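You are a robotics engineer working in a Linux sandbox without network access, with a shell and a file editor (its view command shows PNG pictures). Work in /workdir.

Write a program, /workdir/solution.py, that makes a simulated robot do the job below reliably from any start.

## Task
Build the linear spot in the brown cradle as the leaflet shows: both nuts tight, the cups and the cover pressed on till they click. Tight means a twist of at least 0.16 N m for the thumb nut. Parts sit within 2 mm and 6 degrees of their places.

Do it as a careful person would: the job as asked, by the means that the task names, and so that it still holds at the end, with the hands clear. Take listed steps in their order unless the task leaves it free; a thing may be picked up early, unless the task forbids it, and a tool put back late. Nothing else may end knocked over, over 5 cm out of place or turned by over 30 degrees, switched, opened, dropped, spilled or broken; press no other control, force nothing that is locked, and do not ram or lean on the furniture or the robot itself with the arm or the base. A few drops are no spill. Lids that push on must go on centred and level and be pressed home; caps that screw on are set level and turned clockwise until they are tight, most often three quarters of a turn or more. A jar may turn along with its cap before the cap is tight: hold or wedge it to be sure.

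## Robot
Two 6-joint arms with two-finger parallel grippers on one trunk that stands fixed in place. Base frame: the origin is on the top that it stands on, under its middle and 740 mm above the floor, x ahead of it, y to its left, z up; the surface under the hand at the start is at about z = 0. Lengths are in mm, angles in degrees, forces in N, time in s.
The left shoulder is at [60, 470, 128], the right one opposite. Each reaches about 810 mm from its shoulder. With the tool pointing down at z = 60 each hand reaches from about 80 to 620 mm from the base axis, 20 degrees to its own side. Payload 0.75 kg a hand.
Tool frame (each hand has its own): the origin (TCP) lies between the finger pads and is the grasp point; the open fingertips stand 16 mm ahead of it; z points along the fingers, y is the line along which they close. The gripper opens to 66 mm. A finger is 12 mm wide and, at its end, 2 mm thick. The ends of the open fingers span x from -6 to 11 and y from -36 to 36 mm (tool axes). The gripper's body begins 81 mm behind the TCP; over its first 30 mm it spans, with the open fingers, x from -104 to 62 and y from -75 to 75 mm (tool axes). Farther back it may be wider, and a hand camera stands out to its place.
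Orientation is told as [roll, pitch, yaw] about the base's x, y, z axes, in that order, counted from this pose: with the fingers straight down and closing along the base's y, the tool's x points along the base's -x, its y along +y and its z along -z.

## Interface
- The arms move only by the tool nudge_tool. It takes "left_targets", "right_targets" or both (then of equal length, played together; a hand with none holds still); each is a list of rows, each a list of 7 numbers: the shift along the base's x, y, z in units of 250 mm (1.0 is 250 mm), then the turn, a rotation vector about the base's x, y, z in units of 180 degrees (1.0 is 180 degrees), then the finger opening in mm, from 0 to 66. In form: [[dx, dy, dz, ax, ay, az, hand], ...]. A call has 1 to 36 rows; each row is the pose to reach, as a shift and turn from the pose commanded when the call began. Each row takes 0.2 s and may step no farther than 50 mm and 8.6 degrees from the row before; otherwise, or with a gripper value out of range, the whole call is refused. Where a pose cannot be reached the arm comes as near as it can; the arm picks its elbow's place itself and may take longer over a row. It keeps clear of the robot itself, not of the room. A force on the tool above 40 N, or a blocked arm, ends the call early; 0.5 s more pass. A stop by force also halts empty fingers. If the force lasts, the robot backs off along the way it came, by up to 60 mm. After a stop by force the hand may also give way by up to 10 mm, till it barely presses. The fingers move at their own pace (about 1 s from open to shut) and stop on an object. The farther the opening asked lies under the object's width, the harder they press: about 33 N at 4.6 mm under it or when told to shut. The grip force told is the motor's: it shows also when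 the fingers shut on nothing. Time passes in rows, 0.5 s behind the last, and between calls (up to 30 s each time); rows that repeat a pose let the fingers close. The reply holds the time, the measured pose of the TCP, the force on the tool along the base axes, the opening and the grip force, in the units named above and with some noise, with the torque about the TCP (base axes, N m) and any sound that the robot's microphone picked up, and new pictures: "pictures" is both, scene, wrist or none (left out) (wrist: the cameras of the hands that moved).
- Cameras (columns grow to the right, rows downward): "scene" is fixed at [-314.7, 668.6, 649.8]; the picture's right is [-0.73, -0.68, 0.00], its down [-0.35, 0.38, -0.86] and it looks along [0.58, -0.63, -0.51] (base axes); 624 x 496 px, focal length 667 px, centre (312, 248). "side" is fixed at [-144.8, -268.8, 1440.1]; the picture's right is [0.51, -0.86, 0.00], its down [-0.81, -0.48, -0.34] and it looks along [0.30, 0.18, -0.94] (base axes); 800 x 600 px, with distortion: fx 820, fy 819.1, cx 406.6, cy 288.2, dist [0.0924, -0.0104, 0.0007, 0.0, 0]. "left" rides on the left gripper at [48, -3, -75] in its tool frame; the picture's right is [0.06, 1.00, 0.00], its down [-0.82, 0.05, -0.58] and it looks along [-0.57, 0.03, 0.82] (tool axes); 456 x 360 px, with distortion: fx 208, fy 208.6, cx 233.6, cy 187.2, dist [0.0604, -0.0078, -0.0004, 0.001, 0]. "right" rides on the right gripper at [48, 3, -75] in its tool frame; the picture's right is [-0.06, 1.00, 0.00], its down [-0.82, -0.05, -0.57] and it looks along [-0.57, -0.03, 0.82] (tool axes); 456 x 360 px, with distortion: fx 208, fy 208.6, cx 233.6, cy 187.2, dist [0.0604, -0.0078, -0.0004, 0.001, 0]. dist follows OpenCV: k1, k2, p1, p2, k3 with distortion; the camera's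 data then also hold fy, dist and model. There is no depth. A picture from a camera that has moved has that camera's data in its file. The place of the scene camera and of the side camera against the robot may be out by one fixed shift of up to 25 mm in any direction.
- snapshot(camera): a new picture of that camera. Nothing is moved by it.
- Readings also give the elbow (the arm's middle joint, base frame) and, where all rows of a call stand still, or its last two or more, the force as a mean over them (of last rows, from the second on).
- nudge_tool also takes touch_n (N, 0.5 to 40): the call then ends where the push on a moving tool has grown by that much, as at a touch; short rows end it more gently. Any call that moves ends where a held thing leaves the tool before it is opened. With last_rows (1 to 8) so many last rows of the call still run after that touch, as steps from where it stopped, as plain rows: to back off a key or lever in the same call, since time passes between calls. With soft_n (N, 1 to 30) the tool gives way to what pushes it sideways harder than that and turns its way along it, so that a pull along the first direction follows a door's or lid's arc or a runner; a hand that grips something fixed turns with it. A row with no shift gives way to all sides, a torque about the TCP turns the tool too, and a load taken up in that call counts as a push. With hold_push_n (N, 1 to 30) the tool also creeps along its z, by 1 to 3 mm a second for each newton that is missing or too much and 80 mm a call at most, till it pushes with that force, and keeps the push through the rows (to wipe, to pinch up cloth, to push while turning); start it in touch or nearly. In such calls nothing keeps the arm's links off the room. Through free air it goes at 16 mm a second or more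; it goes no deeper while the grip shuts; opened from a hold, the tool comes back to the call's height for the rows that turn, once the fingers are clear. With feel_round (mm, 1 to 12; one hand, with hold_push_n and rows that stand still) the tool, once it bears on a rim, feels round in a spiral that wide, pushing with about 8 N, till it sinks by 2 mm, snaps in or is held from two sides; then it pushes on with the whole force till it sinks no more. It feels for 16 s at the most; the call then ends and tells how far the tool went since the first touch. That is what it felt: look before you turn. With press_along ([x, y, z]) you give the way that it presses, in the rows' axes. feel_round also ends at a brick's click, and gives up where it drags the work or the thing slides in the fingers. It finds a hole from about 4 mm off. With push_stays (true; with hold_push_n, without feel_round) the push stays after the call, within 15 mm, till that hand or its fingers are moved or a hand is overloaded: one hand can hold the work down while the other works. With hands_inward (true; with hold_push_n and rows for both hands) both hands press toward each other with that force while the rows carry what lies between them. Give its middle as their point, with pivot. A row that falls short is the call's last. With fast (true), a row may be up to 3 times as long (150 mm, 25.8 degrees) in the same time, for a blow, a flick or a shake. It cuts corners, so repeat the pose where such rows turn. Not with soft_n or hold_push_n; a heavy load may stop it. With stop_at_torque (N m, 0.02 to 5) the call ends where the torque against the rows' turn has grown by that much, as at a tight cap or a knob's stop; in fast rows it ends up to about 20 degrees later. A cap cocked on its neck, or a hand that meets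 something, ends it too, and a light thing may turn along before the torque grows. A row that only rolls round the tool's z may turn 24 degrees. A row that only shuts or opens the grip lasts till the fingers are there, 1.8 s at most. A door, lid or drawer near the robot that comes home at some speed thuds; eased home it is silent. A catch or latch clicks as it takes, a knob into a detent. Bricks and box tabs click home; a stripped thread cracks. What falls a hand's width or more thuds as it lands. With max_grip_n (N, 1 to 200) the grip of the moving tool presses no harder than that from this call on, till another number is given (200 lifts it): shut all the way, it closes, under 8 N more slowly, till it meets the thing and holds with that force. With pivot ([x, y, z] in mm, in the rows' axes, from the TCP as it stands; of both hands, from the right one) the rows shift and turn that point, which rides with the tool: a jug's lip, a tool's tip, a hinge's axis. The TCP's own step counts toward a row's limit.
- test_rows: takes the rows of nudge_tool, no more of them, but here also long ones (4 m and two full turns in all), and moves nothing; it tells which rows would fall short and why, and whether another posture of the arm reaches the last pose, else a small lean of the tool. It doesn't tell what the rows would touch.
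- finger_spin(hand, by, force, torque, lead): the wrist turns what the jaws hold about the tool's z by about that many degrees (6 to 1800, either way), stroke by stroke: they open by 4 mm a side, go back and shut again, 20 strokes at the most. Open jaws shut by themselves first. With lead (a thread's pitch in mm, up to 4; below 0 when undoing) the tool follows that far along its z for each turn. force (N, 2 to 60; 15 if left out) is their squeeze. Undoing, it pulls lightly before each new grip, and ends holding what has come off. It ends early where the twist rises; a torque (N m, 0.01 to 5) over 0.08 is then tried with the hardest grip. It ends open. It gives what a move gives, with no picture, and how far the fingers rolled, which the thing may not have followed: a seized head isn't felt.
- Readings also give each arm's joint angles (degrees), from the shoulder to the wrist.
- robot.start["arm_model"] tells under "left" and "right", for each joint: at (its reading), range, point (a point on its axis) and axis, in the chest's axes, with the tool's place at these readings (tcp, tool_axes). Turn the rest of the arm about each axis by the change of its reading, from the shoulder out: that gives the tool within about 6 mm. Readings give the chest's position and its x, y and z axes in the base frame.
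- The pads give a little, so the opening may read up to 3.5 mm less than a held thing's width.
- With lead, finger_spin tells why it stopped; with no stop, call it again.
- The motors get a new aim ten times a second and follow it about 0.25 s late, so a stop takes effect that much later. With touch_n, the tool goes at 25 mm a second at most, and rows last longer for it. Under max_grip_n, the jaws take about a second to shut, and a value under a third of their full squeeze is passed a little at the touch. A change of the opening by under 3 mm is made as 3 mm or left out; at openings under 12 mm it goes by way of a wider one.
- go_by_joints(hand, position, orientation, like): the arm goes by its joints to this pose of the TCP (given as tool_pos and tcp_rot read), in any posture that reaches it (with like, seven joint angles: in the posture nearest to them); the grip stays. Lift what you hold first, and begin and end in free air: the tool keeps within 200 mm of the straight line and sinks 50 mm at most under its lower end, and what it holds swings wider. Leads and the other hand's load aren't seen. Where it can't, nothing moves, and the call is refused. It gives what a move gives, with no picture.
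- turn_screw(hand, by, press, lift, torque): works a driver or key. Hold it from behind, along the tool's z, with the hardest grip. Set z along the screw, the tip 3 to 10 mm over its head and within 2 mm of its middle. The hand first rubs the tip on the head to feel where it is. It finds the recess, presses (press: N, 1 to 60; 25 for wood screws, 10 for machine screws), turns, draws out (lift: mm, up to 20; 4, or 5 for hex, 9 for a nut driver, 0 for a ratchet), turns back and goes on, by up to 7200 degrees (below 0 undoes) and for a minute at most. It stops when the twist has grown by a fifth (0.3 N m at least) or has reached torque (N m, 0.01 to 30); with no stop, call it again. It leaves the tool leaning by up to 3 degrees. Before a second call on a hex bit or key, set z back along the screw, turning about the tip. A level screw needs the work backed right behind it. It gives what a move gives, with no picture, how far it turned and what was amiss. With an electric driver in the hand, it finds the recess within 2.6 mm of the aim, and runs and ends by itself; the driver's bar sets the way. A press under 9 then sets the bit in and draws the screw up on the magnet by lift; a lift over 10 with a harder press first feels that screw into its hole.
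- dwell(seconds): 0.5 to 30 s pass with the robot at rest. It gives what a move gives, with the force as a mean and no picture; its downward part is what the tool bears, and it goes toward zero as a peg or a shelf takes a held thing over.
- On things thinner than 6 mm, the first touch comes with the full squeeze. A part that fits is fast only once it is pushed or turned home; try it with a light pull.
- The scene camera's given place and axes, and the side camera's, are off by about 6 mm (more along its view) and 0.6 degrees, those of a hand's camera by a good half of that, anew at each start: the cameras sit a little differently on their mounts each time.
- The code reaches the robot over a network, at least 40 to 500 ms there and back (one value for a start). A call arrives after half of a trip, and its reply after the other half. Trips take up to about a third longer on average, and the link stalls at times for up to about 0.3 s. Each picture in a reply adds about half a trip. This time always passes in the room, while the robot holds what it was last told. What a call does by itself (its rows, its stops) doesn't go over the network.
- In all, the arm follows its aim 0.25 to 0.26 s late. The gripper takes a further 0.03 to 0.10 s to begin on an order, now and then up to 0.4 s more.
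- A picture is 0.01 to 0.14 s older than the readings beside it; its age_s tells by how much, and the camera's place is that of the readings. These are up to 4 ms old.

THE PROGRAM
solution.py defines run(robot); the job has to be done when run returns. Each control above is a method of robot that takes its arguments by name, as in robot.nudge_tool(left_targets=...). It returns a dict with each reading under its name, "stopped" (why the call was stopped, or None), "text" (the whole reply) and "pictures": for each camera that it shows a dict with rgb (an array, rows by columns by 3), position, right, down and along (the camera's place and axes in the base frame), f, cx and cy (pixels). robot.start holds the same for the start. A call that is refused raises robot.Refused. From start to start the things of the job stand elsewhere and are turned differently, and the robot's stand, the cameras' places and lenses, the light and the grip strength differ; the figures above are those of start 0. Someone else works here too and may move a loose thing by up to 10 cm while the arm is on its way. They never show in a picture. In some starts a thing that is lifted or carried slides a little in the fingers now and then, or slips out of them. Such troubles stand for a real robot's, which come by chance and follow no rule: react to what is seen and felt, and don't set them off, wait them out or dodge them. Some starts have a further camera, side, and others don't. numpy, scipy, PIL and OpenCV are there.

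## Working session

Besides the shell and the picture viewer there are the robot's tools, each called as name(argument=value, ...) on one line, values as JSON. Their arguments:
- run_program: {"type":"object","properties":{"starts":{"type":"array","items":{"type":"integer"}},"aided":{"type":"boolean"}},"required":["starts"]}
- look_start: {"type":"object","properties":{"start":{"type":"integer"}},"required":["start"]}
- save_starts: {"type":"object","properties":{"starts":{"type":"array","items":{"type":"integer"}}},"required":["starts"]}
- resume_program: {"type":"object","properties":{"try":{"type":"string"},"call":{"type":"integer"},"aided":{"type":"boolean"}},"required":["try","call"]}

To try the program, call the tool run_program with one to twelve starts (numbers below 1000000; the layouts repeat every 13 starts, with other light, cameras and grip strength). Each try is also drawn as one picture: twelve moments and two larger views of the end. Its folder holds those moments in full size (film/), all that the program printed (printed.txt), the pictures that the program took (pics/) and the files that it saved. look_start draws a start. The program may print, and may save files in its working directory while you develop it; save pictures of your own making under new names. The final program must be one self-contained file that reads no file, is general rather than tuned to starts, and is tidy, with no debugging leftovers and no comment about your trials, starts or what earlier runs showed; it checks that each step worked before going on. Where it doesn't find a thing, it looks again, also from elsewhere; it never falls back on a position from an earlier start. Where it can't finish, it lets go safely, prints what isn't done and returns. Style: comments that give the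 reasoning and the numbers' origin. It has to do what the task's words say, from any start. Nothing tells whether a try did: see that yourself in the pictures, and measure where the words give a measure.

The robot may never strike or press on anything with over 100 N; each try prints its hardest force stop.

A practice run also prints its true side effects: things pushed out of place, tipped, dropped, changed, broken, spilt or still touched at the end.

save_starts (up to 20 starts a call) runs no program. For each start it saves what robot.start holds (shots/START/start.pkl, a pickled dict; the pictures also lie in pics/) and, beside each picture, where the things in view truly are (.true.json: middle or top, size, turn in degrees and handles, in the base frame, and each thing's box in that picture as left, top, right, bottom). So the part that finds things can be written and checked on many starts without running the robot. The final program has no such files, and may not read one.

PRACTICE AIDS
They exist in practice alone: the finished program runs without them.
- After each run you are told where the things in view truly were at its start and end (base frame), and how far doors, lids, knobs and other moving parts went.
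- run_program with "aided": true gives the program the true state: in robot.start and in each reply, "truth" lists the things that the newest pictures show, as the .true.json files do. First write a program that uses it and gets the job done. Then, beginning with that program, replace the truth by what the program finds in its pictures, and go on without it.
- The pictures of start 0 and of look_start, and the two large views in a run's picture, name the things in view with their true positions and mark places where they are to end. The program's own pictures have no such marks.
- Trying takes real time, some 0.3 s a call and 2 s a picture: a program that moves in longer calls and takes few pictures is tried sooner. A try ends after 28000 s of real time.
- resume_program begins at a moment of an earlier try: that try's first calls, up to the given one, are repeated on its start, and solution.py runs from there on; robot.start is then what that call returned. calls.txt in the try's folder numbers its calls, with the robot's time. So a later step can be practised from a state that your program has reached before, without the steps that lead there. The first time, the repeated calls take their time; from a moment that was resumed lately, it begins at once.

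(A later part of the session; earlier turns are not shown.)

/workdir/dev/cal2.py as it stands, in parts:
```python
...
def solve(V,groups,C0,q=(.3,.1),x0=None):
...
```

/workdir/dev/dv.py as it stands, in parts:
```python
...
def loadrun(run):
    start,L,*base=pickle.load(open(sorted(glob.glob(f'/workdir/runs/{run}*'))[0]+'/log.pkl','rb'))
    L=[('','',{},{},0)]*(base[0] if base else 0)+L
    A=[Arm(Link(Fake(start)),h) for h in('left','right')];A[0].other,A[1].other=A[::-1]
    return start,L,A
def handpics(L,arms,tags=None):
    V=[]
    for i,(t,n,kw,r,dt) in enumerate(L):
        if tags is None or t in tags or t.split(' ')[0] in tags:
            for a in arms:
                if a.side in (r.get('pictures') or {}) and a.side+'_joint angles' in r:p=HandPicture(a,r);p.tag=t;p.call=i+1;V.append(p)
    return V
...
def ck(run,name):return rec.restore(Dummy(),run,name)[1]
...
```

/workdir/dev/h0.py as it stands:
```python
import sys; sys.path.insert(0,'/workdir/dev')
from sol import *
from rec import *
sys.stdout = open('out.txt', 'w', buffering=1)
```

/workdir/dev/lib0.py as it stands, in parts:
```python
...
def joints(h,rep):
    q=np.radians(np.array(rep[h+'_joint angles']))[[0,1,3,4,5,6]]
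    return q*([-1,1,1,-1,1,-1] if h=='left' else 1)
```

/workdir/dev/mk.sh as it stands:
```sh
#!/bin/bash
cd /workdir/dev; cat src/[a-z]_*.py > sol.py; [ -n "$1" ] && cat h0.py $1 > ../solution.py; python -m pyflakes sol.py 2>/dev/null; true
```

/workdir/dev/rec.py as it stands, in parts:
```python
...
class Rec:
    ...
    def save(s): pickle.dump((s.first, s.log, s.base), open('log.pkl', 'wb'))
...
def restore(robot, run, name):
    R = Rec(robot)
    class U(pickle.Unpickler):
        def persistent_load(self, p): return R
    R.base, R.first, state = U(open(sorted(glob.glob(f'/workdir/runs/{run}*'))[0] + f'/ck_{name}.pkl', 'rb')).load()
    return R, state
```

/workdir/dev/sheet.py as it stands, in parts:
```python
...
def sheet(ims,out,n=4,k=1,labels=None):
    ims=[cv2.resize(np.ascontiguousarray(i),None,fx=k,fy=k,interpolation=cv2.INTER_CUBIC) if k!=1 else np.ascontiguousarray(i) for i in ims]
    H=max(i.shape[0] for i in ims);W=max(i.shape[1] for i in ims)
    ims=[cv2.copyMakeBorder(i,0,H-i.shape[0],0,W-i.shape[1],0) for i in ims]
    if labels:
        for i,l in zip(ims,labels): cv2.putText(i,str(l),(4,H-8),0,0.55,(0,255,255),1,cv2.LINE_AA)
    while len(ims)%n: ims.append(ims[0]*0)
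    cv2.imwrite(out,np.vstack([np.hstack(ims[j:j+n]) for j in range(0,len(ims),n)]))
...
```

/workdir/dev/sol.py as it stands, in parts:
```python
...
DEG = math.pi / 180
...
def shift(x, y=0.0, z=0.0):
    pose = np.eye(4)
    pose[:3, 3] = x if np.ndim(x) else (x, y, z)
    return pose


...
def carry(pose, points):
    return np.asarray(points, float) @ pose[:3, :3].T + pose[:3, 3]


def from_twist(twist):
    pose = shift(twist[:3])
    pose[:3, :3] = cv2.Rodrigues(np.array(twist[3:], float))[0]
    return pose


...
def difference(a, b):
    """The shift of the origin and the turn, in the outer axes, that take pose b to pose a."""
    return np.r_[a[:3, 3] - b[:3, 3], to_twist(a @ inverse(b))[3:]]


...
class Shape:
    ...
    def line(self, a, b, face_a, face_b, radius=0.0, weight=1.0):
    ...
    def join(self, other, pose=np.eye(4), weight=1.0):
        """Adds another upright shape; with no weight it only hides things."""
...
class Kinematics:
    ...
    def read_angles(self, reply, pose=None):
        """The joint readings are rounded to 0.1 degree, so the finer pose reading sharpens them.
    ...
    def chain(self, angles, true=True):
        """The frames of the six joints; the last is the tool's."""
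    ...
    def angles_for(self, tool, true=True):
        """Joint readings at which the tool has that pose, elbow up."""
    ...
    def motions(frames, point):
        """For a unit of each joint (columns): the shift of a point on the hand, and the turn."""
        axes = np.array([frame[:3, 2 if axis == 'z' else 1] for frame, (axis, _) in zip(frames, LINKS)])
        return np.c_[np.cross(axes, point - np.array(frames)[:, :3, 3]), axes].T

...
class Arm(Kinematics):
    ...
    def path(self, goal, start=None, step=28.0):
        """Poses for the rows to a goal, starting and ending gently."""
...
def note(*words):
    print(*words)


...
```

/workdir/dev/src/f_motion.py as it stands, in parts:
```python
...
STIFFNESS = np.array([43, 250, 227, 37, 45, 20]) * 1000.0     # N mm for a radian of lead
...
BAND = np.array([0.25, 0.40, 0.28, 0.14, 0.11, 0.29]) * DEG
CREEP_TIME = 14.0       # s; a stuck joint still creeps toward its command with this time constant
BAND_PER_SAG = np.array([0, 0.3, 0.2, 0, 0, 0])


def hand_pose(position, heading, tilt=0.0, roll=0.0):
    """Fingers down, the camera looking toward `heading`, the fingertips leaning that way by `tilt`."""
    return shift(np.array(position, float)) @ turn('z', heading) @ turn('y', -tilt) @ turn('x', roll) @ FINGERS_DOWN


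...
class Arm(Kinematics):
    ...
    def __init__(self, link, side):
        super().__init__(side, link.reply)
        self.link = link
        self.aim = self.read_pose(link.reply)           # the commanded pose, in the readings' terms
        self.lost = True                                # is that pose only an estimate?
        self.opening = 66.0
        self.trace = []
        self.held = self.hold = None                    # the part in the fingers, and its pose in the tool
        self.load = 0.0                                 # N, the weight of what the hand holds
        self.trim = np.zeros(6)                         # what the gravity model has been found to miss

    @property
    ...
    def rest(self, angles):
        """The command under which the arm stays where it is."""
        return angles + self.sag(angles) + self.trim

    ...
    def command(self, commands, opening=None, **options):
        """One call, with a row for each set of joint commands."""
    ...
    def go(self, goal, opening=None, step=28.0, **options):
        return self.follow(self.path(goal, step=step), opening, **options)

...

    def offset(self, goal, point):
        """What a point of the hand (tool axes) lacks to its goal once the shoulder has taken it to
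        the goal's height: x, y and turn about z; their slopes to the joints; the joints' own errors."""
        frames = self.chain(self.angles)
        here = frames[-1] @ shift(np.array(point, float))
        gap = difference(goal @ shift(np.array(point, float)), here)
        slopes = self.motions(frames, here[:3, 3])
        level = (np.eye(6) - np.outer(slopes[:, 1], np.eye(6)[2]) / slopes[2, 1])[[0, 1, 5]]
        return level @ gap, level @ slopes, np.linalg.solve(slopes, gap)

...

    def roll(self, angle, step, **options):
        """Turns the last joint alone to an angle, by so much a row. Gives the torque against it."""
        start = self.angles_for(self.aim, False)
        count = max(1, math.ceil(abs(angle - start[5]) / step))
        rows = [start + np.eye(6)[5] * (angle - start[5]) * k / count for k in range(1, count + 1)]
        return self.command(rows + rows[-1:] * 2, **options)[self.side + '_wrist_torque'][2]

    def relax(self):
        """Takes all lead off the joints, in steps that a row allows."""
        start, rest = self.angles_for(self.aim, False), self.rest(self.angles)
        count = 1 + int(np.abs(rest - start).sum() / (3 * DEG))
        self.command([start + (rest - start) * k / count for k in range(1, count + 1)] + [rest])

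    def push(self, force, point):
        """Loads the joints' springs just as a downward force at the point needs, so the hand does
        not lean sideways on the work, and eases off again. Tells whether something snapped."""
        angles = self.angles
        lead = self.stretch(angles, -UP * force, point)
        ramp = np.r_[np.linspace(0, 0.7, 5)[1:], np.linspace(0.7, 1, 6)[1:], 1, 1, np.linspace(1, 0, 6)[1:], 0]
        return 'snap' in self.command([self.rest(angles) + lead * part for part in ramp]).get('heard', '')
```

```bash
cd /workdir/dev; cat rec.py; ls ../runs | tail -30; ls v | head -50; cat sheet.py
```

```text
import pickle, time as _time, glob, numpy as np, traceback, io
np.set_printoptions(suppress=True, precision=2, linewidth=170)
class Rec:
    """Wraps the robot: logs every call, saves checkpoints."""
    def __init__(s, robot, base=0):
        s._r = robot; s.start = robot.start; s.Refused = robot.Refused; s.log = []; s.tag = ''; s.base = base; s.first = dict(robot.start)
    def __getattr__(s, name):
        if name.startswith('_'): raise AttributeError(name)
        f = getattr(s._r, name)
        def call(**kw):
            t = _time.time()
            try: rep = f(**kw)
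            except s.Refused as e:
                print('REFUSED', s.n, name, e); raise
            s.log.append((s.tag, name, kw, dict(rep), _time.time() - t))
            if rep.get('stopped'): print('STOP', s.n, s.tag, rep['stopped'])
            odd = {k: v for k, v in rep.items() if k not in s.first and k not in ('stopped', 'pictures', 'text') and 'allow a turn' not in k and 'mean force' not in k}
            if odd: print('  #', s.n, odd)
            return rep
        return call
    @property
    def n(s): return s.base + len(s.log)
    def save(s): pickle.dump((s.first, s.log, s.base), open('log.pkl', 'wb'))
    def keep(s, name, state):
        class P(pickle.Pickler):
            def persistent_id(self, o): return 'robot' if o is s else None
        with open(f'ck_{name}.pkl', 'wb') as f: P(f).dump((s.n, s.first, state))
        print('CHECKPOINT', name, s.n)
def restore(robot, run, name):
    R = Rec(robot)
    class U(pickle.Unpickler):
        def persistent_load(self, p): return R
    R.base, R.first, state = U(open(sorted(glob.glob(f'/workdir/runs/{run}*'))[0] + f'/ck_{name}.pkl', 'rb')).load()
    return R, state
010_start11
010_start2
010_start3
010_start4
010_start5
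010_start6
010_start7
010_start8
010_start9
011_start0
012_start0
012_start2
012_start5
012_start7
013_start0
014_start0
015_start0
016_start0
017_start0
018_start0
019_start0
020_start0
021_start0
022_start0
023_start0
024_start0
025_start0
026_start0
027_start0
028_start0
a.png
b.png
scene_0.png
scene_1.png
scene_2.png
scene_3.png
side_0.png
side_1.png
side_2.png
side_3.png
import pickle,cv2,numpy as np,sys
def sheet(ims,out,n=4,k=1,labels=None):
    ims=[cv2.resize(np.ascontiguousarray(i),None,fx=k,fy=k,interpolation=cv2.INTER_CUBIC) if k!=1 else np.ascontiguousarray(i) for i in ims]
    H=max(i.shape[0] for i in ims);W=max(i.shape[1] for i in ims)
    ims=[cv2.copyMakeBorder(i,0,H-i.shape[0],0,W-i.shape[1],0) for i in ims]
    if labels:
        for i,l in zip(ims,labels): cv2.putText(i,str(l),(4,H-8),0,0.55,(0,255,255),1,cv2.LINE_AA)
    while len(ims)%n: ims.append(ims[0]*0)
    cv2.imwrite(out,np.vstack([np.hstack(ims[j:j+n]) for j in range(0,len(ims),n)]))
def pics(run):
    L=pickle.load(open(run+'/log.pkl','rb'))
    return [(t,c,p,r) for t,r,_ in L for c,p in (r.get('pictures') or {}).items()]
```

View /workdir/start0/pics/000_scene.png

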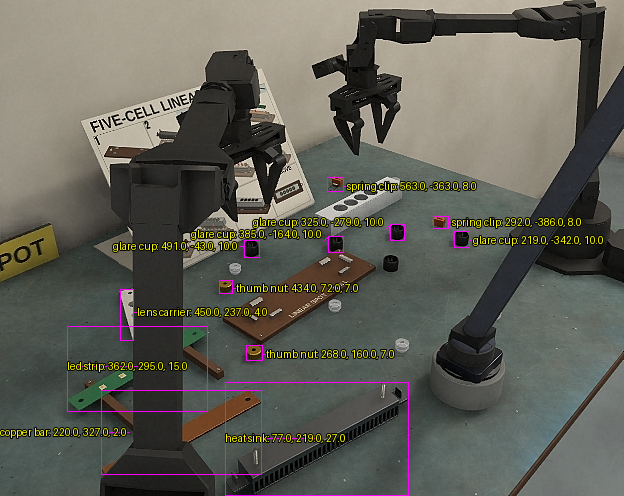

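```bash
cd /workdir/dev; cat > t.py <<'E'
from dv import *
job=ck('012_start0','survey');start,L,_=loadrun('012_start0');V=handpics(L,job.arms)
lf=job.room.fixed[1].pose
import glob
for r in sorted(glob.glob('/workdir/runs/00[1-5]*')): print(r,os.listdir(r),len(glob.glob(r+'/pics/*.png')))
E
python t.py; ls /workdir/pics | head; ls /workdir/runs/002_start0/pics | head -40
```

```text
/workdir/runs/002_start0 ['film', 'calls.txt', 'solution.py', 'printed.txt', 'pics', 'log.pkl', 'film.png'] 16
/workdir/runs/003_start0 ['film', 'calls.txt', 'solution.py', 'printed.txt', 'pics', 'log.pkl', 'film.png'] 32
/workdir/runs/004_start0 ['film', 'calls.txt', 'solution.py', 'printed.txt', 'pics', 'log.pkl', 'film.png'] 4
/workdir/runs/004_start1 ['film', 'calls.txt', 'solution.py', 'printed.txt', 'pics', 'log.pkl', 'film.png'] 4
/workdir/runs/005_start0 ['film', 'calls.txt', 'solution.py', 'printed.txt', 'pics', 'log.pkl', 'film.png'] 4
000_left.json
000_left.png
000_right.json
000_right.png
000_scene.json
000_scene.png
000_side.json
000_side.png
003_left.json
003_left.png
005_left.json
005_left.png
006_left.json
006_left.png
007_left.json
007_left.png
008_left.json
008_left.png
010_left.json
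010_left.png
015_right.json
015_right.png
016_right.json
016_right.png
018_right.json
018_right.png
019_right.json
019_right.png
020_right.json
020_right.png
022_right.json
022_right.png
```

```bash
cd /workdir/dev; cat > t.py <<'E'
from dv import *
job=ck('012_start0','survey');lf=job.room.fixed[1].pose
import glob
ims=[]
for f in sorted(glob.glob('/workdir/runs/002_start0/pics/*.png')): ims.append(cv2.imread(f))
sheet(ims,'v/a.png',4,.7,[os.path.basename(f) for f in sorted(glob.glob('/workdir/runs/002_start0/pics/*.png'))])
E
python t.py
```

```text
(no output)
```

View /workdir/dev/v/a.png

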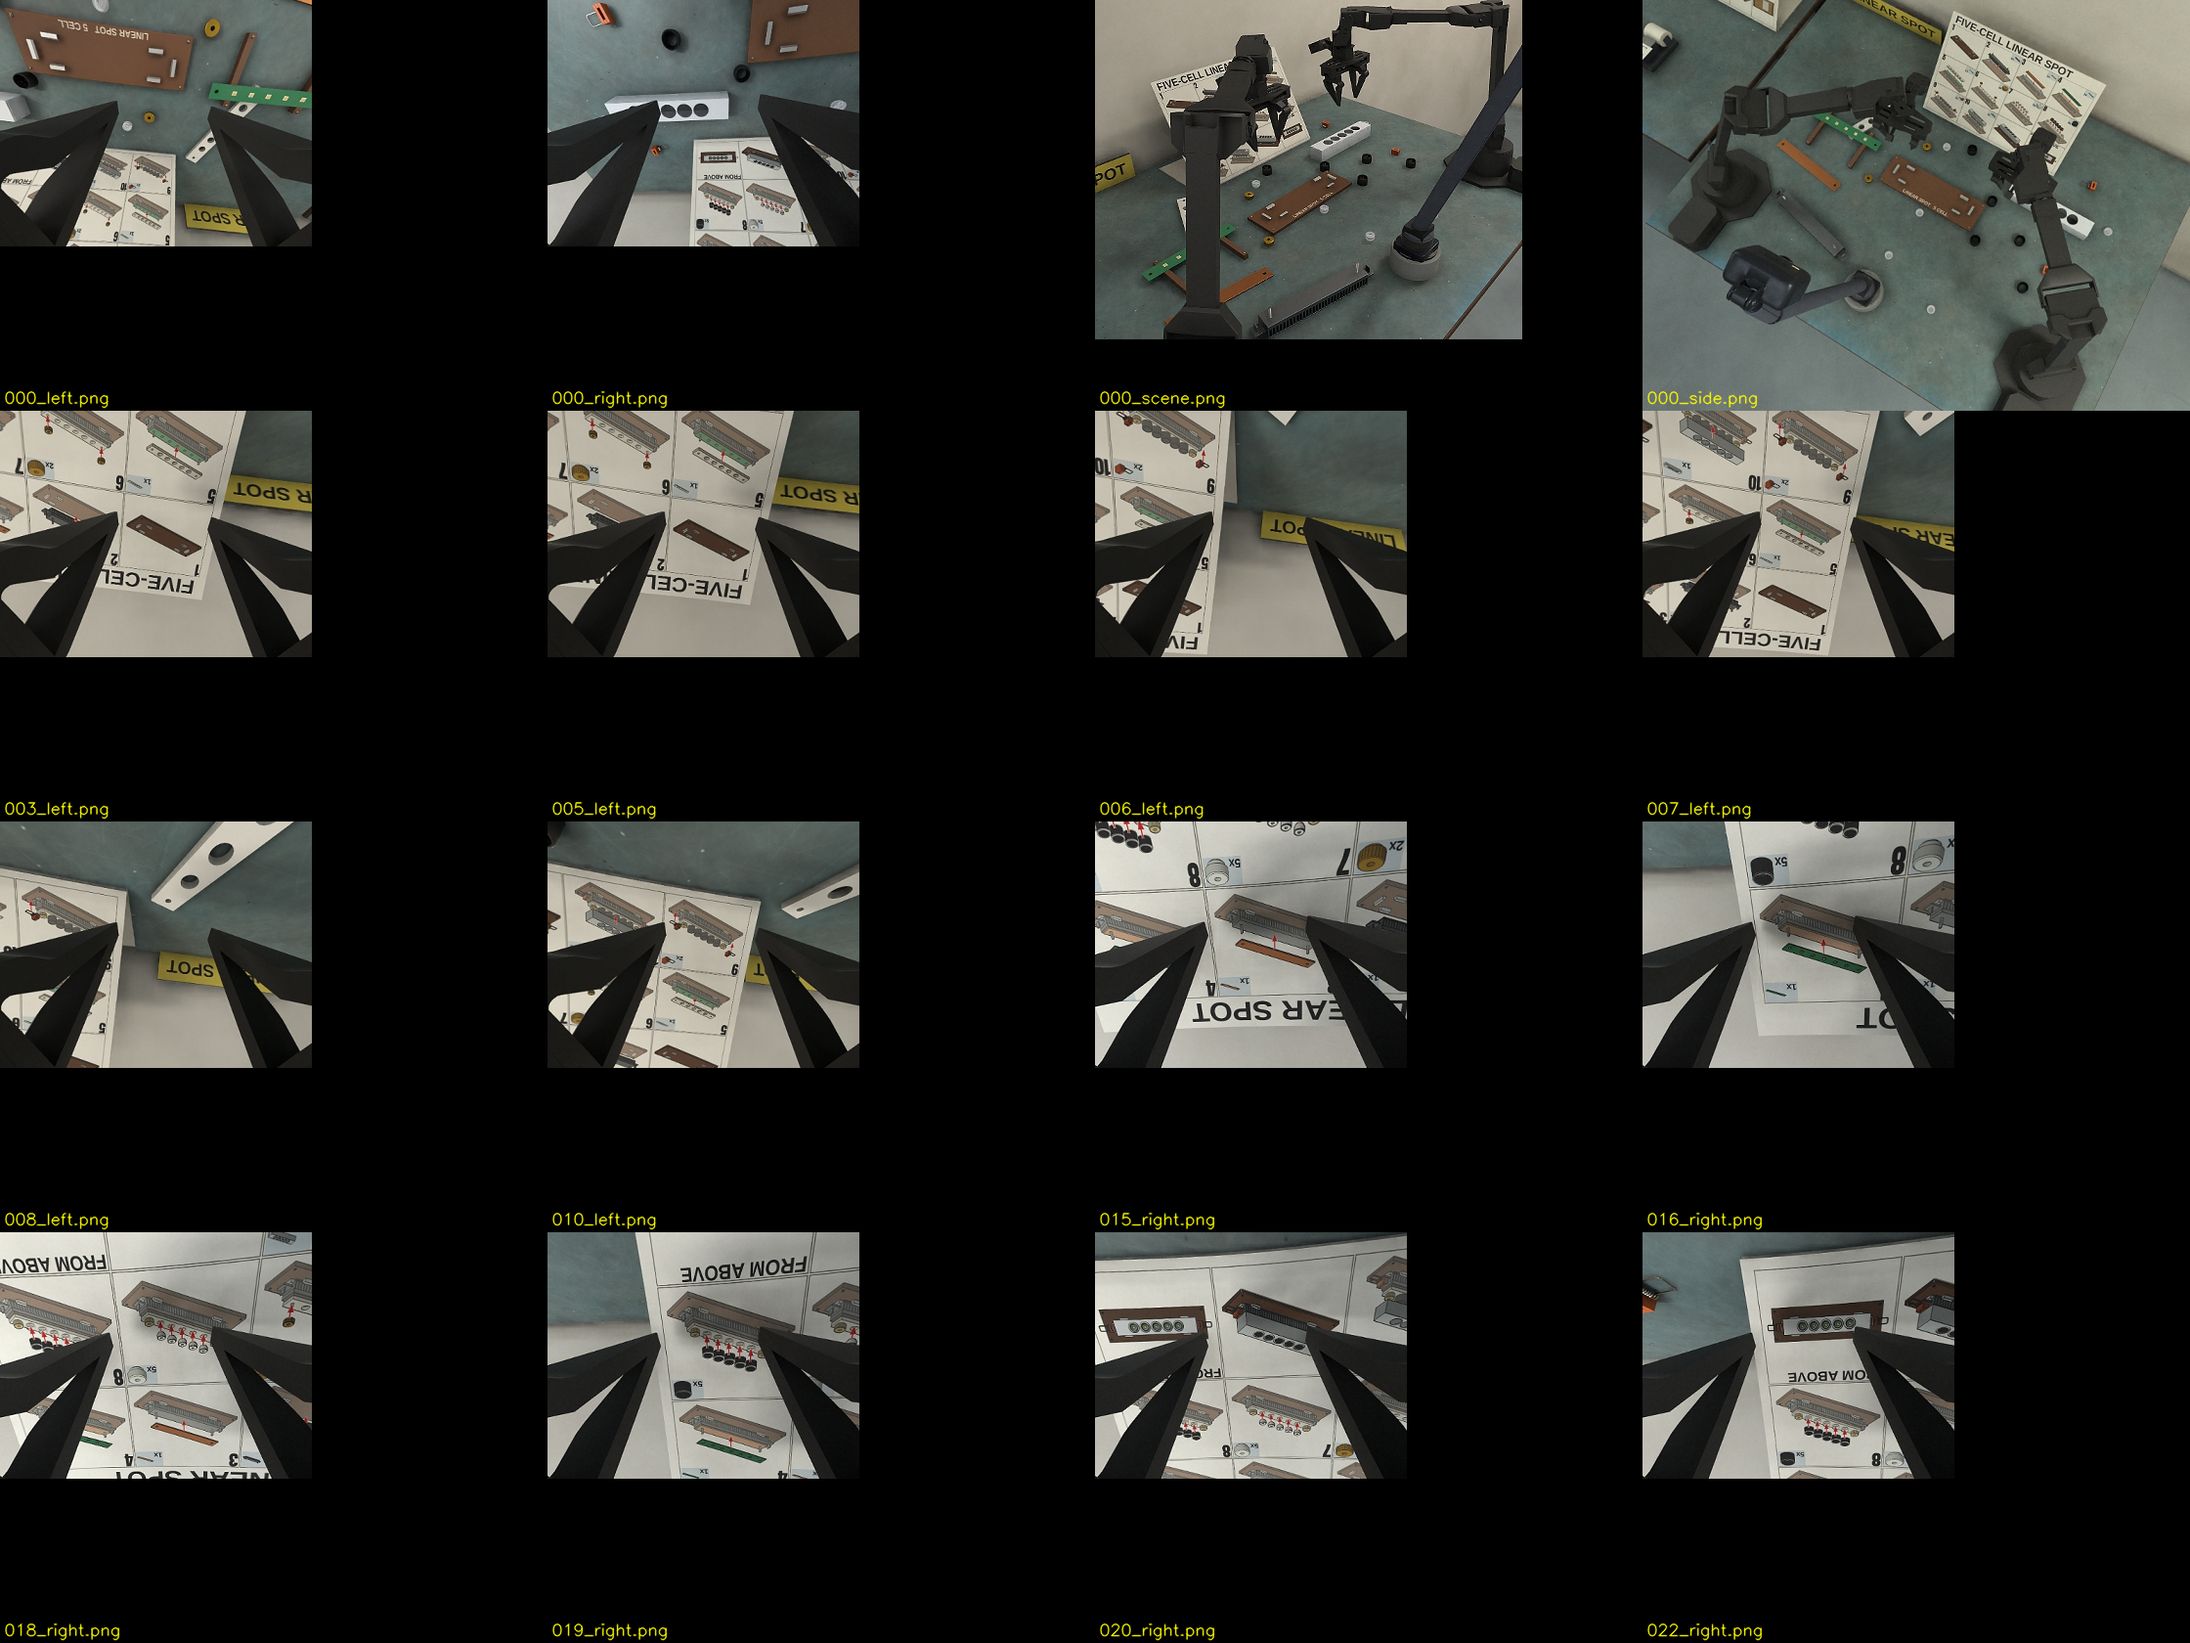

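```bash
cd /workdir/dev; cat ../runs/028_start0/out.txt | tail -12; cat > t.py <<'E'
from dv import *
job=ck('026_start0','cup4_on');arm=job[1]
start,L,_=loadrun('028_start0')
prev=None;rows=[]
for i,(t,n,kw,r,dt) in enumerate(L):
    if not r: continue
    a=arm.read_angles(r)
    if prev is not None:
        d=(a-prev)/DEG
        T=kw.get(arm.side+'_targets')
        if T and d[1]>.15 and len(T)<36 and abs(T[-1][2]*250)<30 and -T[-1][2]*250>5 and np.abs(d[[0,2]]).max()<.25: print(i,len(T),d, 'cmd dz %.1f'%(T[-1][2]*250))
    prev=a
E
python t.py | tail -52
```

```text
far 0 e0 1.1 t 41 n 13 settled [0.07 0.3  0.28 0.24 0.72 0.49] lowered [0.47 0.64 0.69 0.93 1.85 1.66] yaw [0.06 0.01 0.01 0.07 0.12 0.19] dz [-0.9  -0.89 -2.68 -0.89  0.16 -0.57]
far 1 e0 1.5 t 36 n 6 settled [0.84 0.53 1.03 0.19 0.09 0.17] lowered [1.02 0.46 1.06 1.43 1.07 1.42] yaw [0.01 0.17 0.02 0.03 0.08 0.13] dz [-0.62 -1.04 -0.09 -1.01 -0.39  0.01]
far 2 e0 0.9 t 10 n 8 settled [0.27 0.21 0.16 0.22 0.83 0.29] lowered [1.57 0.41 0.51 2.16 0.87 1.48] yaw [0.1  0.35 0.11 0.13 0.21 0.18] dz [-0.39 -0.42 -2.11 -3.22  0.19 -0.51]
far 3 e0 1.5 t 24 n 6 settled [0.61 0.23 0.29 0.27 0.22 0.29] lowered [0.18 1.07 1.21 0.85 0.95 2.12] yaw [0.01 0.11 0.01 0.17 0.12 0.11] dz [-1.98 -0.45 -1.49 -0.3  -3.33 -0.  ]
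mid 0 e0 1.2 t 43 n 13 settled [0.39 0.16 0.3  1.74 1.25 0.17] lowered [0.66 0.35 1.17 1.83 0.6  0.91] yaw [0.03 0.08 0.1  0.04 0.03 0.05] dz [-4.09 -2.63  0.36 -0.12 -1.38 -1.12]
mid 1 e0 1.3 t 34 n 6 settled [0.13 0.3  0.23 0.27 0.28 0.58] lowered [0.14 0.5  0.48 0.62 1.97 0.73] yaw [0.04 0.05 0.06 0.02 0.02 0.09] dz [-3.4  -2.66 -0.62 -1.8  -2.23 -0.02]
mid 2 e0 2.4 t 16 n 13 settled [0.27 0.18 0.04 0.25 0.3  0.24] lowered [0.35 0.44 1.29 0.97 1.41 0.28] yaw [0.08 0.12 0.18 0.29 0.02 0.26] dz [-2.16 -4.54 -1.8  -3.83 -3.92 -2.06]
mid 3 e0 2.4 t 23 n 6 settled [0.18 0.17 0.23 0.93 0.06 0.09] lowered [0.58 0.32 0.21 0.45 0.5  0.88] yaw [0.02 0.06 0.04 0.22 0.05 0.05] dz [-2.27 -3.34 -3.65 -5.03 -2.93 -4.75]
1031 4 [ 0.01  0.57  0.07 -0.17 -0.1   0.02] cmd dz -12.0
1047 4 [ 0.    0.52 -0.02 -0.11 -0.02  0.01] cmd dz -12.8
1071 4 [ 0.01  0.57  0.12 -0.07 -0.46 -0.06] cmd dz -12.7
1113 4 [ 0.02  0.47 -0.02 -0.1  -0.5   0.11] cmd dz -12.4
1124 22 [-0.02  0.93  0.2  -0.23 -0.13 -0.01] cmd dz -17.1
1135 22 [-0.    0.94  0.19  0.01 -0.23 -0.08] cmd dz -16.5
1146 14 [-0.    0.47 -0.1   0.02 -0.49  0.01] cmd dz -10.5
1154 17 [ 0.01  0.74 -0.01 -0.1  -0.37 -0.01] cmd dz -13.1
1161 15 [-0.03  0.47  0.06 -0.12 -0.33 -0.05] cmd dz -11.4
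1166 13 [-0.    0.27  0.03 -0.19 -0.36 -0.01] cmd dz -9.5
1174 19 [ 0.02  0.43  0.08 -0.04  0.07  0.51] cmd dz -14.7
1190 19 [-0.01  0.82  0.07 -0.03 -0.   -0.05] cmd dz -14.0
1196 19 [ 0.02  0.77  0.12 -0.27  0.38 -0.  ] cmd dz -14.2
1224 20 [-0.01  0.63  0.15 -0.19 -0.62 -0.24] cmd dz -14.9
1229 19 [-0.01  0.77  0.02 -0.12 -0.45  0.27] cmd dz -14.2
1240 21 [ 0.    0.77  0.23 -0.01 -0.11 -0.01] cmd dz -15.8
1250 20 [ 0.01  0.73  0.01  0.13 -0.23  0.02] cmd dz -15.0
1256 19 [ 0.02  0.68 -0.   -0.18 -0.4  -0.03] cmd dz -14.6
1264 20 [ 0.01  0.6   0.04 -0.   -0.28  0.01] cmd dz -15.4
1275 20 [ 0.01  0.81  0.09 -0.07  0.1   0.02] cmd dz -15.1
1283 21 [-0.02  0.7   0.12  0.21 -0.68 -0.08] cmd dz -15.8
1299 4 [ 0.01  1.17 -0.03 -0.03  0.12  0.06] cmd dz -10.4
1320 4 [-0.01  0.59 -0.03  0.02 -0.03 -0.01] cmd dz -8.2
1335 4 [-0.02  0.46  0.02 -0.01 -0.37 -0.01] cmd dz -8.8
1337 5 [-0.    1.46  0.23 -0.06 -1.31  0.04] cmd dz -11.8
1360 4 [-0.    0.29  0.01 -0.01  0.    0.  ] cmd dz -9.1
1375 5 [ 0.04  1.04  0.   -0.08 -0.26  0.03] cmd dz -14.0
1377 5 [ 0.02  1.58 -0.02  0.11 -1.58  0.02] cmd dz -11.7
1378 4 [-0.02  0.72  0.01 -0.08 -0.21 -0.  ] cmd dz -11.5
1380 5 [ 0.17  1.32  0.24 -0.16 -1.34  0.19] cmd dz -11.9
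1386 21 [ 0.01  1.39 -0.05 -0.02  0.05  0.  ] cmd dz -12.4
1396 17 [ 0.04  0.84  0.25 -0.13 -0.28  0.03] cmd dz -10.1
1407 16 [-0.04  0.66 -0.01 -0.04 -0.1  -0.02] cmd dz -9.4
1415 21 [ 0.03  0.98  0.24 -0.05 -0.13  0.01] cmd dz -12.1
1419 15 [ 0.    0.73  0.04 -0.16  0.42  0.03] cmd dz -8.7
1430 17 [ 0.01  0.48  0.16 -0.23 -0.14 -0.01] cmd dz -9.6
1434 21 [ 0.01  0.92  0.04 -0.1   0.03  0.02] cmd dz -12.6
1450 22 [-0.    1.48 -0.01 -0.12 -0.09  0.01] cmd dz -13.0
1470 22 [-0.    1.03  0.05 -0.1  -0.4   0.36] cmd dz -13.3
1487 22 [-0.03  1.35  0.02  0.29  0.05 -0.41] cmd dz -13.0
1498 23 [-0.01  1.19  0.19  0.01  0.09 -0.01] cmd dz -13.5
1525 21 [ 0.02  0.99  0.03 -0.09  0.01 -0.08] cmd dz -12.7
1535 22 [ 0.01  1.11 -0.01  0.11 -0.04  0.03] cmd dz -12.8
1544 22 [ 0.    1.14  0.06 -0.06 -0.04  0.  ] cmd dz -13.2
1555 22 [ 0.03  1.21  0.03 -0.05 -0.16  0.01] cmd dz -13.2
1566 22 [ 0.    1.35  0.05 -0.07  0.11  0.01] cmd dz -13.2
1573 23 [ 0.03  1.32  0.05 -0.14 -0.18  0.03] cmd dz -13.6
1577 23 [ 0.06  1.32 -0.03  0.09  0.09  0.01] cmd dz -13.4
```

```bash
cd /workdir/dev
python - <<'E'
import re
s=open('src/f_motion.py').read()
a=s.index("    def offset(self, goal, point):");b=s.index("    def roll(self, angle")
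new='''    def ease(self, commands):
        """Abrupt steps would shake the wrist, which has little friction, by 1 mm at the hand."""
        start = self.commanded
        count = min(30, 2 + int(math.sqrt(np.abs(commands - start).max() / (0.04 * DEG))))
        return self.command([start + (commands - start) * (1 - math.cos(math.pi * k / count)) / 2
                             for k in range(1, count + 1)])

    def relax(self):
        """Takes all lead off the joints."""
        self.ease(self.rest(self.angles))

    def offset(self, goal, point):
        """What a point of the hand (tool axes) lacks to its goal once the shoulder has swung it to
        the goal's height (x, y and turn about z), and the wrist's turns that would make it up."""
        frames = self.chain(self.angles)
        here = frames[-1] @ shift(np.array(point, float))
        slopes = self.motions(frames, here[:3, 3])
        level = (np.eye(6) - np.outer(slopes[:, 1], np.eye(6)[2]) / slopes[2, 1])[[0, 1, 5]]
        gap = level @ difference(goal @ shift(np.array(point, float)), here)
        return gap, np.r_[0, 0, 0, np.linalg.solve(level @ slopes[:, 3:], gap)]

    def steered(self, goal, point):
        """The commands with the wrist's moved on toward the goal's line. The three big joints jump
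        by 1 to 3 mm when they break loose, so the fine work is left to the wrist."""
        change, rest = self.offset(goal, point)[1], self.rest(self.angles)
        step = 0.6 * change + np.sign(change) * (np.abs(change) > 0.04 * DEG) * BAND / 6
        return rest + np.clip(self.commanded + step - rest, -MOST_LEAD, MOST_LEAD)

    def settle(self, goal, point, within=0.3, twist=1.0 * DEG):
        """Lines a point of the hand up over its goal. Tells whether it got within so many mm."""
        for _ in range(2):
            if np.hypot(*self.offset(goal, point)[0][:2]) > 2.5:
                self.go(shift(0, 0, max(6.0, self.tool[2, 3] - goal[2, 3])) @ goal, step=4)
        for _ in range(16):
            gap = self.offset(goal, point)[0]
            if np.hypot(*gap[:2]) < within and abs(gap[2]) < twist:
                return True
            self.ease(self.steered(goal, point))
        return False

    def lower(self, goal, point, height=0.0, force=4.0):
        """Lets a point of the hand down by the shoulder to so many mm over its goal, or till it is
        held up with about that force. Above the goal the wrist keeps it in line; below, guides do.
        Gives the height reached."""
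        before = math.inf
        for _ in range(40):
            angles = self.angles
            frames = self.chain(angles)
            here = carry(frames[-1], point)
            over, lever = here[2] - carry(goal, point)[2], -self.motions(frames, here)[2, 1]
            rest, band = self.rest(angles)[1], self.band(angles)[1]
            lead, most = self.commanded[1] - rest, band + force * lever / STIFFNESS[1]
            if over < height + 0.4 or (lead > most - 0.03 * DEG and before - over < 0.15):
                break
            commands = self.steered(goal, point) if over > 0 else self.commanded
            lead = max(lead, 0.3 * band) + (0.4 + 0.55 * (over - height)) / lever
            commands[1], before = rest + min(lead, most), over
            self.ease(commands)
        # With its lead left on, the shoulder would creep on by 0.5 mm a second.
        self.ease(self.commanded - np.eye(6)[1] * lead)
        return carry(self.tool, point)[2] - carry(goal, point)[2]

'''
s=s[:a]+new+s[b:]
a=s.index("    def relax(self):\n        \"\"\"Takes all lead off the joints, in");b=s.index("    def push(self")
s=s[:a]+s[b:]
s=s.replace("start = self.angles_for(self.aim, False)\n        count = max(1, math.ceil(abs(angle","start = self.commanded\n        count = max(1, math.ceil(abs(angle")
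s=s.replace("CREEP_TIME = 14.0       # s; a stuck joint still creeps toward its command with this time constant\n","")
s=s.replace("BAND_PER_SAG = np.array([0, 0.3, 0.2, 0, 0, 0])\n","BAND_PER_SAG = np.array([0, 0.3, 0.2, 0, 0, 0])\nMOST_LEAD = np.array([9, 9, 9, 0.8, 0.8, 1.5]) * DEG       # at the wrist, about 3 N sideways\n")
s=s.replace("        self.trace = []\n","").replace("        self.trim = np.zeros(6)                         # what the gravity model has been found to miss\n","").replace(" + self.trim","")
s=s.replace("""    @property
    def tool(self):""","""    @property
    def commanded(self):
        return self.angles_for(self.aim, False)

    @property
    def tool(self):""")
open('src/f_motion.py','w').write(s)
E
cat > x8.py <<'E'
def run(robot):
  R,(job,arm,thing,goal,w)=restore(robot,'026_start0','cup4_on');rng=np.random.default_rng(0);P=np.array([2.5,0,17])
  try:
    arm.go(shift(0,0,25)@arm.tool,step=8);T=arm.tool
    for name,T in (('far',T),('mid',hand_pose((330,-110,135),1.0,5*DEG))):
      arm.go(T)
      for k in range(7):
          arm.go(shift(*rng.uniform(-6,6,2),12)@T,step=8);arm.go(T,step=6)
          G=shift(*rng.uniform(-1,1,2),-7)@T;t=job.link.reply['t'];n=R.n;e0=np.hypot(*arm.offset(G,P)[0][:2]);ok=arm.settle(G,P,.3,.2*DEG);g=arm.offset(G,P)[0];t1=job.link.reply['t'];n1=R.n
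          h=arm.lower(G,P,2);g2=arm.offset(G,P)[0];n2=R.n;arm.settle(G,P,.3,.2*DEG);n3=R.n;h3=arm.lower(G,P,-3);g3=arm.offset(G,P)[0]
          tr=[]
          for _,_,_,r,_ in R.log[n3-R.base-1:]:
            a=arm.chain(arm.read_angles(r))[-1];d=carry(a,P)-carry(G,P);tr.append('%.1f/%.1f'%(d[2],np.hypot(*d[:2])))
          print(name,'e0 %.1f %s %.2f t %.0f n %d | h2 %.1f off %.1f n %d %d | t %.0f'%(e0,ok,np.hypot(*g[:2]),t1-t,n1-n,h,np.hypot(*g2[:2]),n2-n1,n3-n2,job.link.reply['t']-t1),' '.join(tr))
  except Exception: print(traceback.format_exc())
  finally:R.save()
E
./mk.sh x8.py
```

```text
(no output)
```

resume_program(try="026_start0", call=1018)

```text
start 0: the program ran to its end; ended at 3139 s after 459 calls; force stops 0; side effects: none; picture: runs/029_start0/film.png
truly, at the start (base frame, mm): heat sink middle [77.0, 219.0, 27.0], turned 77.0 degrees; copper bar middle [220.0, 327.0, 2.0], turned -98.0 degrees; led strip middle [362.0, 295.0, 15.0], turned -90.0 degrees; lens carrier middle [450.0, 237.0, 4.0], turned 155.0 degrees; spring clip middle [563.0, -363.0, 8.0], turned 99.0 degrees; spring clip middle [292.0, -386.0, 8.0], turned -79.0 degrees; cell lens middle [113.0, -3.0, 8.0], turned -161.0 degrees; cell lens middle [256.0, -12.0, 8.0], turned -151.0 degrees; cell lens middle [467.0, -465.0, 8.0], turned 14.0 degrees; cell lens middle [462.0, 24.0, 8.0], turned -163.0 degrees; thumb nut middle [268.0, 160.0, 7.0], turned 98.0 degrees; thumb nut middle [434.0, 72.0, 7.0], turned 114.0 degrees; glare cup middle [491.0, -43.0, 10.0], turned -69.0 degrees; glare cup middle [385.0, -164.0, 10.0], turned -94.0 degrees; glare cup middle [219.0, -342.0, 10.0], turned 174.0 degrees; glare cup middle [325.0, -279.0, 10.0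], turned 169.0 degrees
truly, at the end (base frame, mm): heat sink middle [330.0, -10.0, 37.0], turned 90.0 degrees; copper bar middle [330.0, -11.0, 42.0], turned -90.0 degrees; led strip middle [330.0, -11.0, 45.0], turned -90.0 degrees; lens carrier middle [330.0, -11.0, 50.0], turned 90.0 degrees; spring clip middle [563.0, -363.0, 8.0], turned 99.0 degrees; spring clip middle [292.0, -386.0, 8.0], turned -79.0 degrees; cell lens middle [330.0, -75.0, 55.0], turned 165.0 degrees; thumb nut middle [330.0, 88.0, 61.0], turned 134.0 degrees; thumb nut middle [330.0, -108.0, 61.0], turned 86.0 degrees; glare cup middle [330.0, 54.0, 65.0], turned -44.0 degrees; glare cup middle [330.0, -11.0, 64.0], turned 16.0 degrees; glare cup middle [330.0, -75.0, 64.0], turned -69.0 degrees; glare cup middle [330.0, -43.0, 64.0], turned -80.0 degrees; glare cup middle [330.0, 21.0, 64.0], turned 50.0 degrees; spot cover middle [439.0, -305.0, 19.0], turned -91.0 degrees; linear spot leaflet middle [634.0, -62.0, 133.0], turned -90.0 degrees
```

```bash
cd /workdir/dev; cat $(ls -d ../runs/* | tail -1)/out.txt
```

```text
far e0 2.4 False 0.89 t 21 n 16 | h2 1.1 off 1.1 n 5 14 | t 33 1.9/0.1 1.2/1.2 1.4/0.3 -2.5/0.4 -2.7/0.5 -2.8/1.1
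far e0 0.5 True 0.20 t 7 n 5 | h2 0.4 off 1.4 n 4 13 | t 31 1.4/0.0 1.4/0.4 1.0/0.3 -0.9/0.0 -4.6/1.5 -4.4/1.4
far e0 1.0 True 0.22 t 11 n 8 | h2 1.2 off 1.7 n 4 2 | t 15 2.0/0.0 2.2/0.5 0.4/0.6 -4.3/1.4 -4.1/0.8
far e0 1.8 False 1.42 t 21 n 16 | h2 0.3 off 1.4 n 6 16 | t 36 1.0/0.5 -2.2/1.0 -2.3/1.1 -3.0/3.4 0.4/0.8
far e0 2.7 False 0.52 t 22 n 17 | h2 1.3 off 1.2 n 4 16 | t 34 3.4/0.8 3.1/0.1 1.6/0.8 -3.2/0.4 -3.2/0.9
far e0 2.6 True 0.26 t 5 n 4 | h2 1.4 off 2.1 n 6 16 | t 37 2.5/0.4 3.1/1.5 2.7/1.6 -3.3/1.5 -3.9/3.0
far e0 1.6 False 0.73 t 22 n 16 | h2 -0.4 off 2.4 n 6 4 | t 24 0.7/0.2 0.6/0.1 -0.3/0.6 -1.5/0.1 -1.5/0.3 -1.7/1.1 -5.1/0.7 -5.4/0.8
mid e0 2.2 False 0.93 t 21 n 16 | h2 0.8 off 1.2 n 5 15 | t 33 1.2/0.2 1.5/1.3 -0.8/0.4 -3.7/0.3 -3.6/1.1
mid e0 0.4 True 0.30 t 2 n 2 | h2 0.3 off 0.9 n 4 3 | t 14 0.6/0.2 0.7/1.6 -2.6/1.3 -2.5/2.0
mid e0 1.5 False 0.67 t 21 n 16 | h2 2.3 off 0.6 n 5 14 | t 32 2.5/0.3 1.1/1.2 -0.3/0.7 -1.9/0.3 -4.3/0.6 -4.3/0.9
mid e0 1.0 True 0.06 t 16 n 13 | h2 0.5 off 1.0 n 4 8 | t 22 0.9/0.2 1.1/1.7 -1.4/0.5 -3.8/0.3 -3.7/0.5
mid e0 1.5 True 0.17 t 6 n 4 | h2 1.2 off 0.2 n 5 0 | t 12 1.2/0.2 1.1/0.5 -3.2/1.1 -3.1/0.5
mid e0 2.4 False 0.37 t 20 n 16 | h2 1.7 off 1.3 n 4 1 | t 14 1.7/0.1 -0.6/0.1 -1.2/0.6 -3.7/0.6 -3.9/0.4
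mid e0 1.8 False 0.28 t 22 n 16 | h2 1.3 off 1.7 n 4 16 | t 32 1.6/0.8 1.4/0.8 -3.0/1.3 -2.7/1.0
```

```bash
cd /workdir/dev; cat > t.py <<'E'
from dv import *
job=ck('026_start0','cup4_on');arm=job[1]
start,L,_=loadrun('029_start0')
aim=arm.aim.copy();prev=None
for i,(t,n,kw,r,dt) in enumerate(L):
    if not r: continue
    T=kw.get(arm.side+'_targets')
    if T:
        row=np.array(T[-1]);d=row[:6]*np.repeat((250,math.pi),3);new=from_twist(np.r_[0,0,0,d[3:]])@aim;new[:3,3]=aim[:3,3]+d[:3];aim=new
    a=arm.read_angles(r);c=arm.angles_for(aim,False)
    if prev is not None and eval(sys.argv[1]): print(i,len(T),'%.1f'%(r['t']-pt),'dc',(c-pc)/DEG,'da',(a-prev)/DEG,'lead',(c-arm.rest(a))/DEG)
    prev=a;pc=c;pt=r['t']
E
python t.py "1021<=i<1065" | sed 's/ 0\./ ./g; s/-0\./-./g'
```

```text
1021 5 1.6 dc [ .32  .78  .99  .01 -1.8   .06] da [ .16  .63  1.02 -.02 -1.74  .01] lead [ .09 -.13  .4   .11 -.22  .08]
1022 4 1.4 dc [ .    .   -.    .27  .35  .08] da [-.    .    .01  .32  .14 -.  ] lead [ .09 -.14  .39  .07 -.02  .17]
1023 4 1.4 dc [ .    .   -.    .09  .26  .08] da [-.    .    .02 -.03  .13  .01] lead [ .09 -.14  .36  .18  .11  .24]
1024 4 1.4 dc [0.   .   .   .12 .16 .02] da [ .01 -.05  .07  .32  .08  .  ] lead [ .08 -.09  .29 -.03  .2   .26]
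1025 3 1.2 dc [ .   -.    .   -.14  .07  .02] da [-.   -.02  .04  .    .03 -.  ] lead [ .09 -.07  .25 -.17  .23  .28]
1026 3 1.1 dc [ .    .    .   -.13  .    .01] da [-.   -.01  .01 -.    .01 -.  ] lead [ .09 -.06  .24 -.3   .22  .3 ]
1027 3 1.2 dc [ .    .    .   -.12 -.01  .01] da [-.   -.    .01 -.    .   -.  ] lead [ .1  -.06  .23 -.42  .21  .31]
1028 3 1.2 dc [ .    .    .   -.11 -.02  .  ] da [-.    .02 -.05 -.51  .53  .07] lead [ .1  -.08  .27 -.02 -.34  .25]
1029 4 1.4 dc [ .    .    .    .24 -.33 -.08] da [-.01  .01  .01  .28 -.22  .  ] lead [ .11 -.09  .26 -.07 -.45  .17]
1030 4 1.4 dc [ .    .    .    .09 -.2  -.09] da [ .03 -.04 -.    .1  -.59  .02] lead [ .08 -.05  .27 -.08 -.05  .05]
1031 4 1.4 dc [ .    .    .   -.07  .19 -.08] da [ .01 -.   -.    .03  .11 -.  ] lead [ .08 -.05  .27 -.18  .03 -.03]
1032 3 1.1 dc [ .    .   -.   -.1   .13 -.02] da [-.01  .   -.02 -.    .06 -.  ] lead [ .08 -.05  .29 -.27  .09 -.05]
1033 3 1.2 dc [ .    .    .   -.08  .11 -.07] da [ .    .03 -.01 -.58  .47  .13] lead [ .08 -.08  .3   .23 -.27 -.26]
1034 4 1.4 dc [ .    .   -.    .3  -.21 -.15] da [-.01 -.04  .02  .5  -.15 -.44] lead [ .08 -.04  .28  .02 -.32  .03]
1035 4 1.4 dc [ .    .    .   -.01 -.13  .2 ] da [-.01  .04 -.08  .27 -.1  -.03] lead [ .09 -.07  .36 -.25 -.35  .27]
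1036 4 1.4 dc [ .    .    .   -.18  .01  .22] da [ .   -.01  .01 -.13 -.08  .04] lead [ .09 -.06  .35 -.3  -.25  .45]
1037 4 1.4 dc [ .    .    .   -.11  .07  .2 ] da [-.   -.02  .02 -.25  .31  .36] lead [ .09 -.05  .34 -.16 -.49  .29]
1038 5 1.5 dc [ .    .61  .    .09 -.16 -.12] da [ .01  .02 -.   -.   -.58  .04] lead [ .08  .54  .34 -.06 -.07  .13]
1039 5 1.6 dc [ .    .37  .    .07  .22 -.13] da [ .    .24  .26 -.11  .25  .01] lead [ .08  .67  .07  .12 -.1  -.01]
1040 4 1.4 dc [ .    .12  .    .15 -.16 -.17] da [ .    .05 -.02  .   -.01 -.  ] lead [ .07  .73  .09  .27 -.25 -.18]
1041 4 1.4 dc [ .    .1   .    .14 -.14 -.16] da [-.01  .22  .02  .01  .   -.02] lead [ .08  .61  .07  .4  -.39 -.32]
1042 5 1.6 dc [ .   -.61 -.    .    .    .  ] da [-.01  .01 -.05  .5   .05 -.49] lead [ .09 -.01  .12 -.1  -.44  .17]
1043 4 1.4 dc [ .    .    .   -.17 -.15  .22] da [ .03  .   -.05 -.43 -.53  .38] lead [ .06 -.01  .17  .17 -.06  .01]
1044 4 1.3 dc [ .   -.    .    .08  .24 -.02] da [-.01  .    .03  .32  .1  -.01] lead [ .08 -.01  .14 -.08  .07  .  ]
1045 3 1.2 dc [ .    .    .   -.13  .16 -.08] da [ .    .01 -.01  .01  .2   .  ] lead [ .07 -.03  .15 -.22  .03 -.08]
1046 3 1.2 dc [ .   -.    .   -.15  .05 -.07] da [-.01 -.01  .01 -.43  .1  -.11] lead [ .08 -.02  .14  .06 -.03 -.04]
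1047 4 1.4 dc [ .    .    .    .17 -.06  .08] da [-.01 -.02 -.04  .31  .27  .01] lead [ .09  .01  .19 -.08 -.36  .03]
1048 4 1.4 dc [ .    .    .   -.05 -.19  .02] da [ .    .   -.02 -.1  -.01 -.02] lead [ .09  .    .21 -.03 -.54  .07]
1049 4 1.5 dc [ .    .   -.    .05 -.17  .09] da [ .    .01 -.08 -.    .03  .01] lead [ .09 -.    .29  .02 -.74  .15]
1050 3 1.2 dc [ .    .    .    .02 -.06  .09] da [ .   -.02 -.08  .21 -.   -.01] lead [ .08  .01  .37 -.18 -.8   .25]
1051 3 1.1 dc [ .    .    .   -.15 -.    .12] da [-.    .05 -.09 -.32 -.21  .33] lead [ .09 -.04  .47  .   -.59  .04]
1052 4 1.4 dc [ .   -.    .    .1   .16 -.17] da [ .01  .   -.02 -.02 -.    .06] lead [ .08 -.04  .48  .12 -.43 -.2 ]
1053 4 1.4 dc [ .    .    .    .08  .17 -.2 ] da [ .01 -.01  .01  .04  .02 -.2 ] lead [ .07 -.03  .47  .17 -.28 -.19]
1054 3 1.2 dc [ .   -.    .    .05  .15 -.02] da [-.02  .01 -.02  .07  .05 -.08] lead [ .08 -.04  .5   .14 -.18 -.14]
1055 3 1.2 dc [ .    .   -.    .01  .14  .01] da [ .   -.    .    .02  .01 -.1 ] lead [ .08 -.04  .49  .13 -.06 -.03]
1056 3 1.2 dc [ .    .    .   -.01  .13  .12] da [ .01 -.03  .23 -.01 -.09  .04] lead [ .07 -.01  .26  .13  .16  .06]
1057 5 1.5 dc [ .    .54  .   -.   -.    .08] da [ .01 -.    .05 -.    .31  .01] lead [ .07  .53  .21  .13 -.16  .13]
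1058 4 1.4 dc [ .    .26  .   -.01 -.24  .07] da [-.02  .02 -.    .02 -.25 -.02] lead [ .09  .78  .22  .1  -.15  .22]
1059 4 1.4 dc [ .    .27  .    .01 -.09  .02] da [ .01  .39  .06 -.   -.36  .02] lead [0.07 .67 .15 .11 .12 .22]
1060 3 1.2 dc [0.   .06 .   .   .   .  ] da [ .    .02 -.01  .   -.02  .  ] lead [0.07 .71 .16 .11 .14 .22]
1061 6 1.8 dc [ .   -.71  .    .    .    .  ] da [-.01  .04 -.11  .29  .4  -.03] lead [ .07 -.04  .26 -.18 -.27  .25]
1062 6 1.8 dc [-.09 -.07 -3.96 -.65  2.54  .27] da [ .01 -.05 -3.8  -.88  2.49  .71] lead [-.02 -.06  .11  .06 -.21 -.19]
1063 6 1.8 dc [ .09 -.95  3.96  .23 -2.98 -.4 ] da [ .   -.8   3.66  .45 -3.08 -.85] lead [ .06 -.21  .41 -.16 -.11  .25]
1064 4 1.4 dc [ .    .   -.    .02  .11  .16] da [-.   -.01  .01 -.    .01 -.  ] lead [ .07 -.2   .4  -.15 -.01  .42]
```

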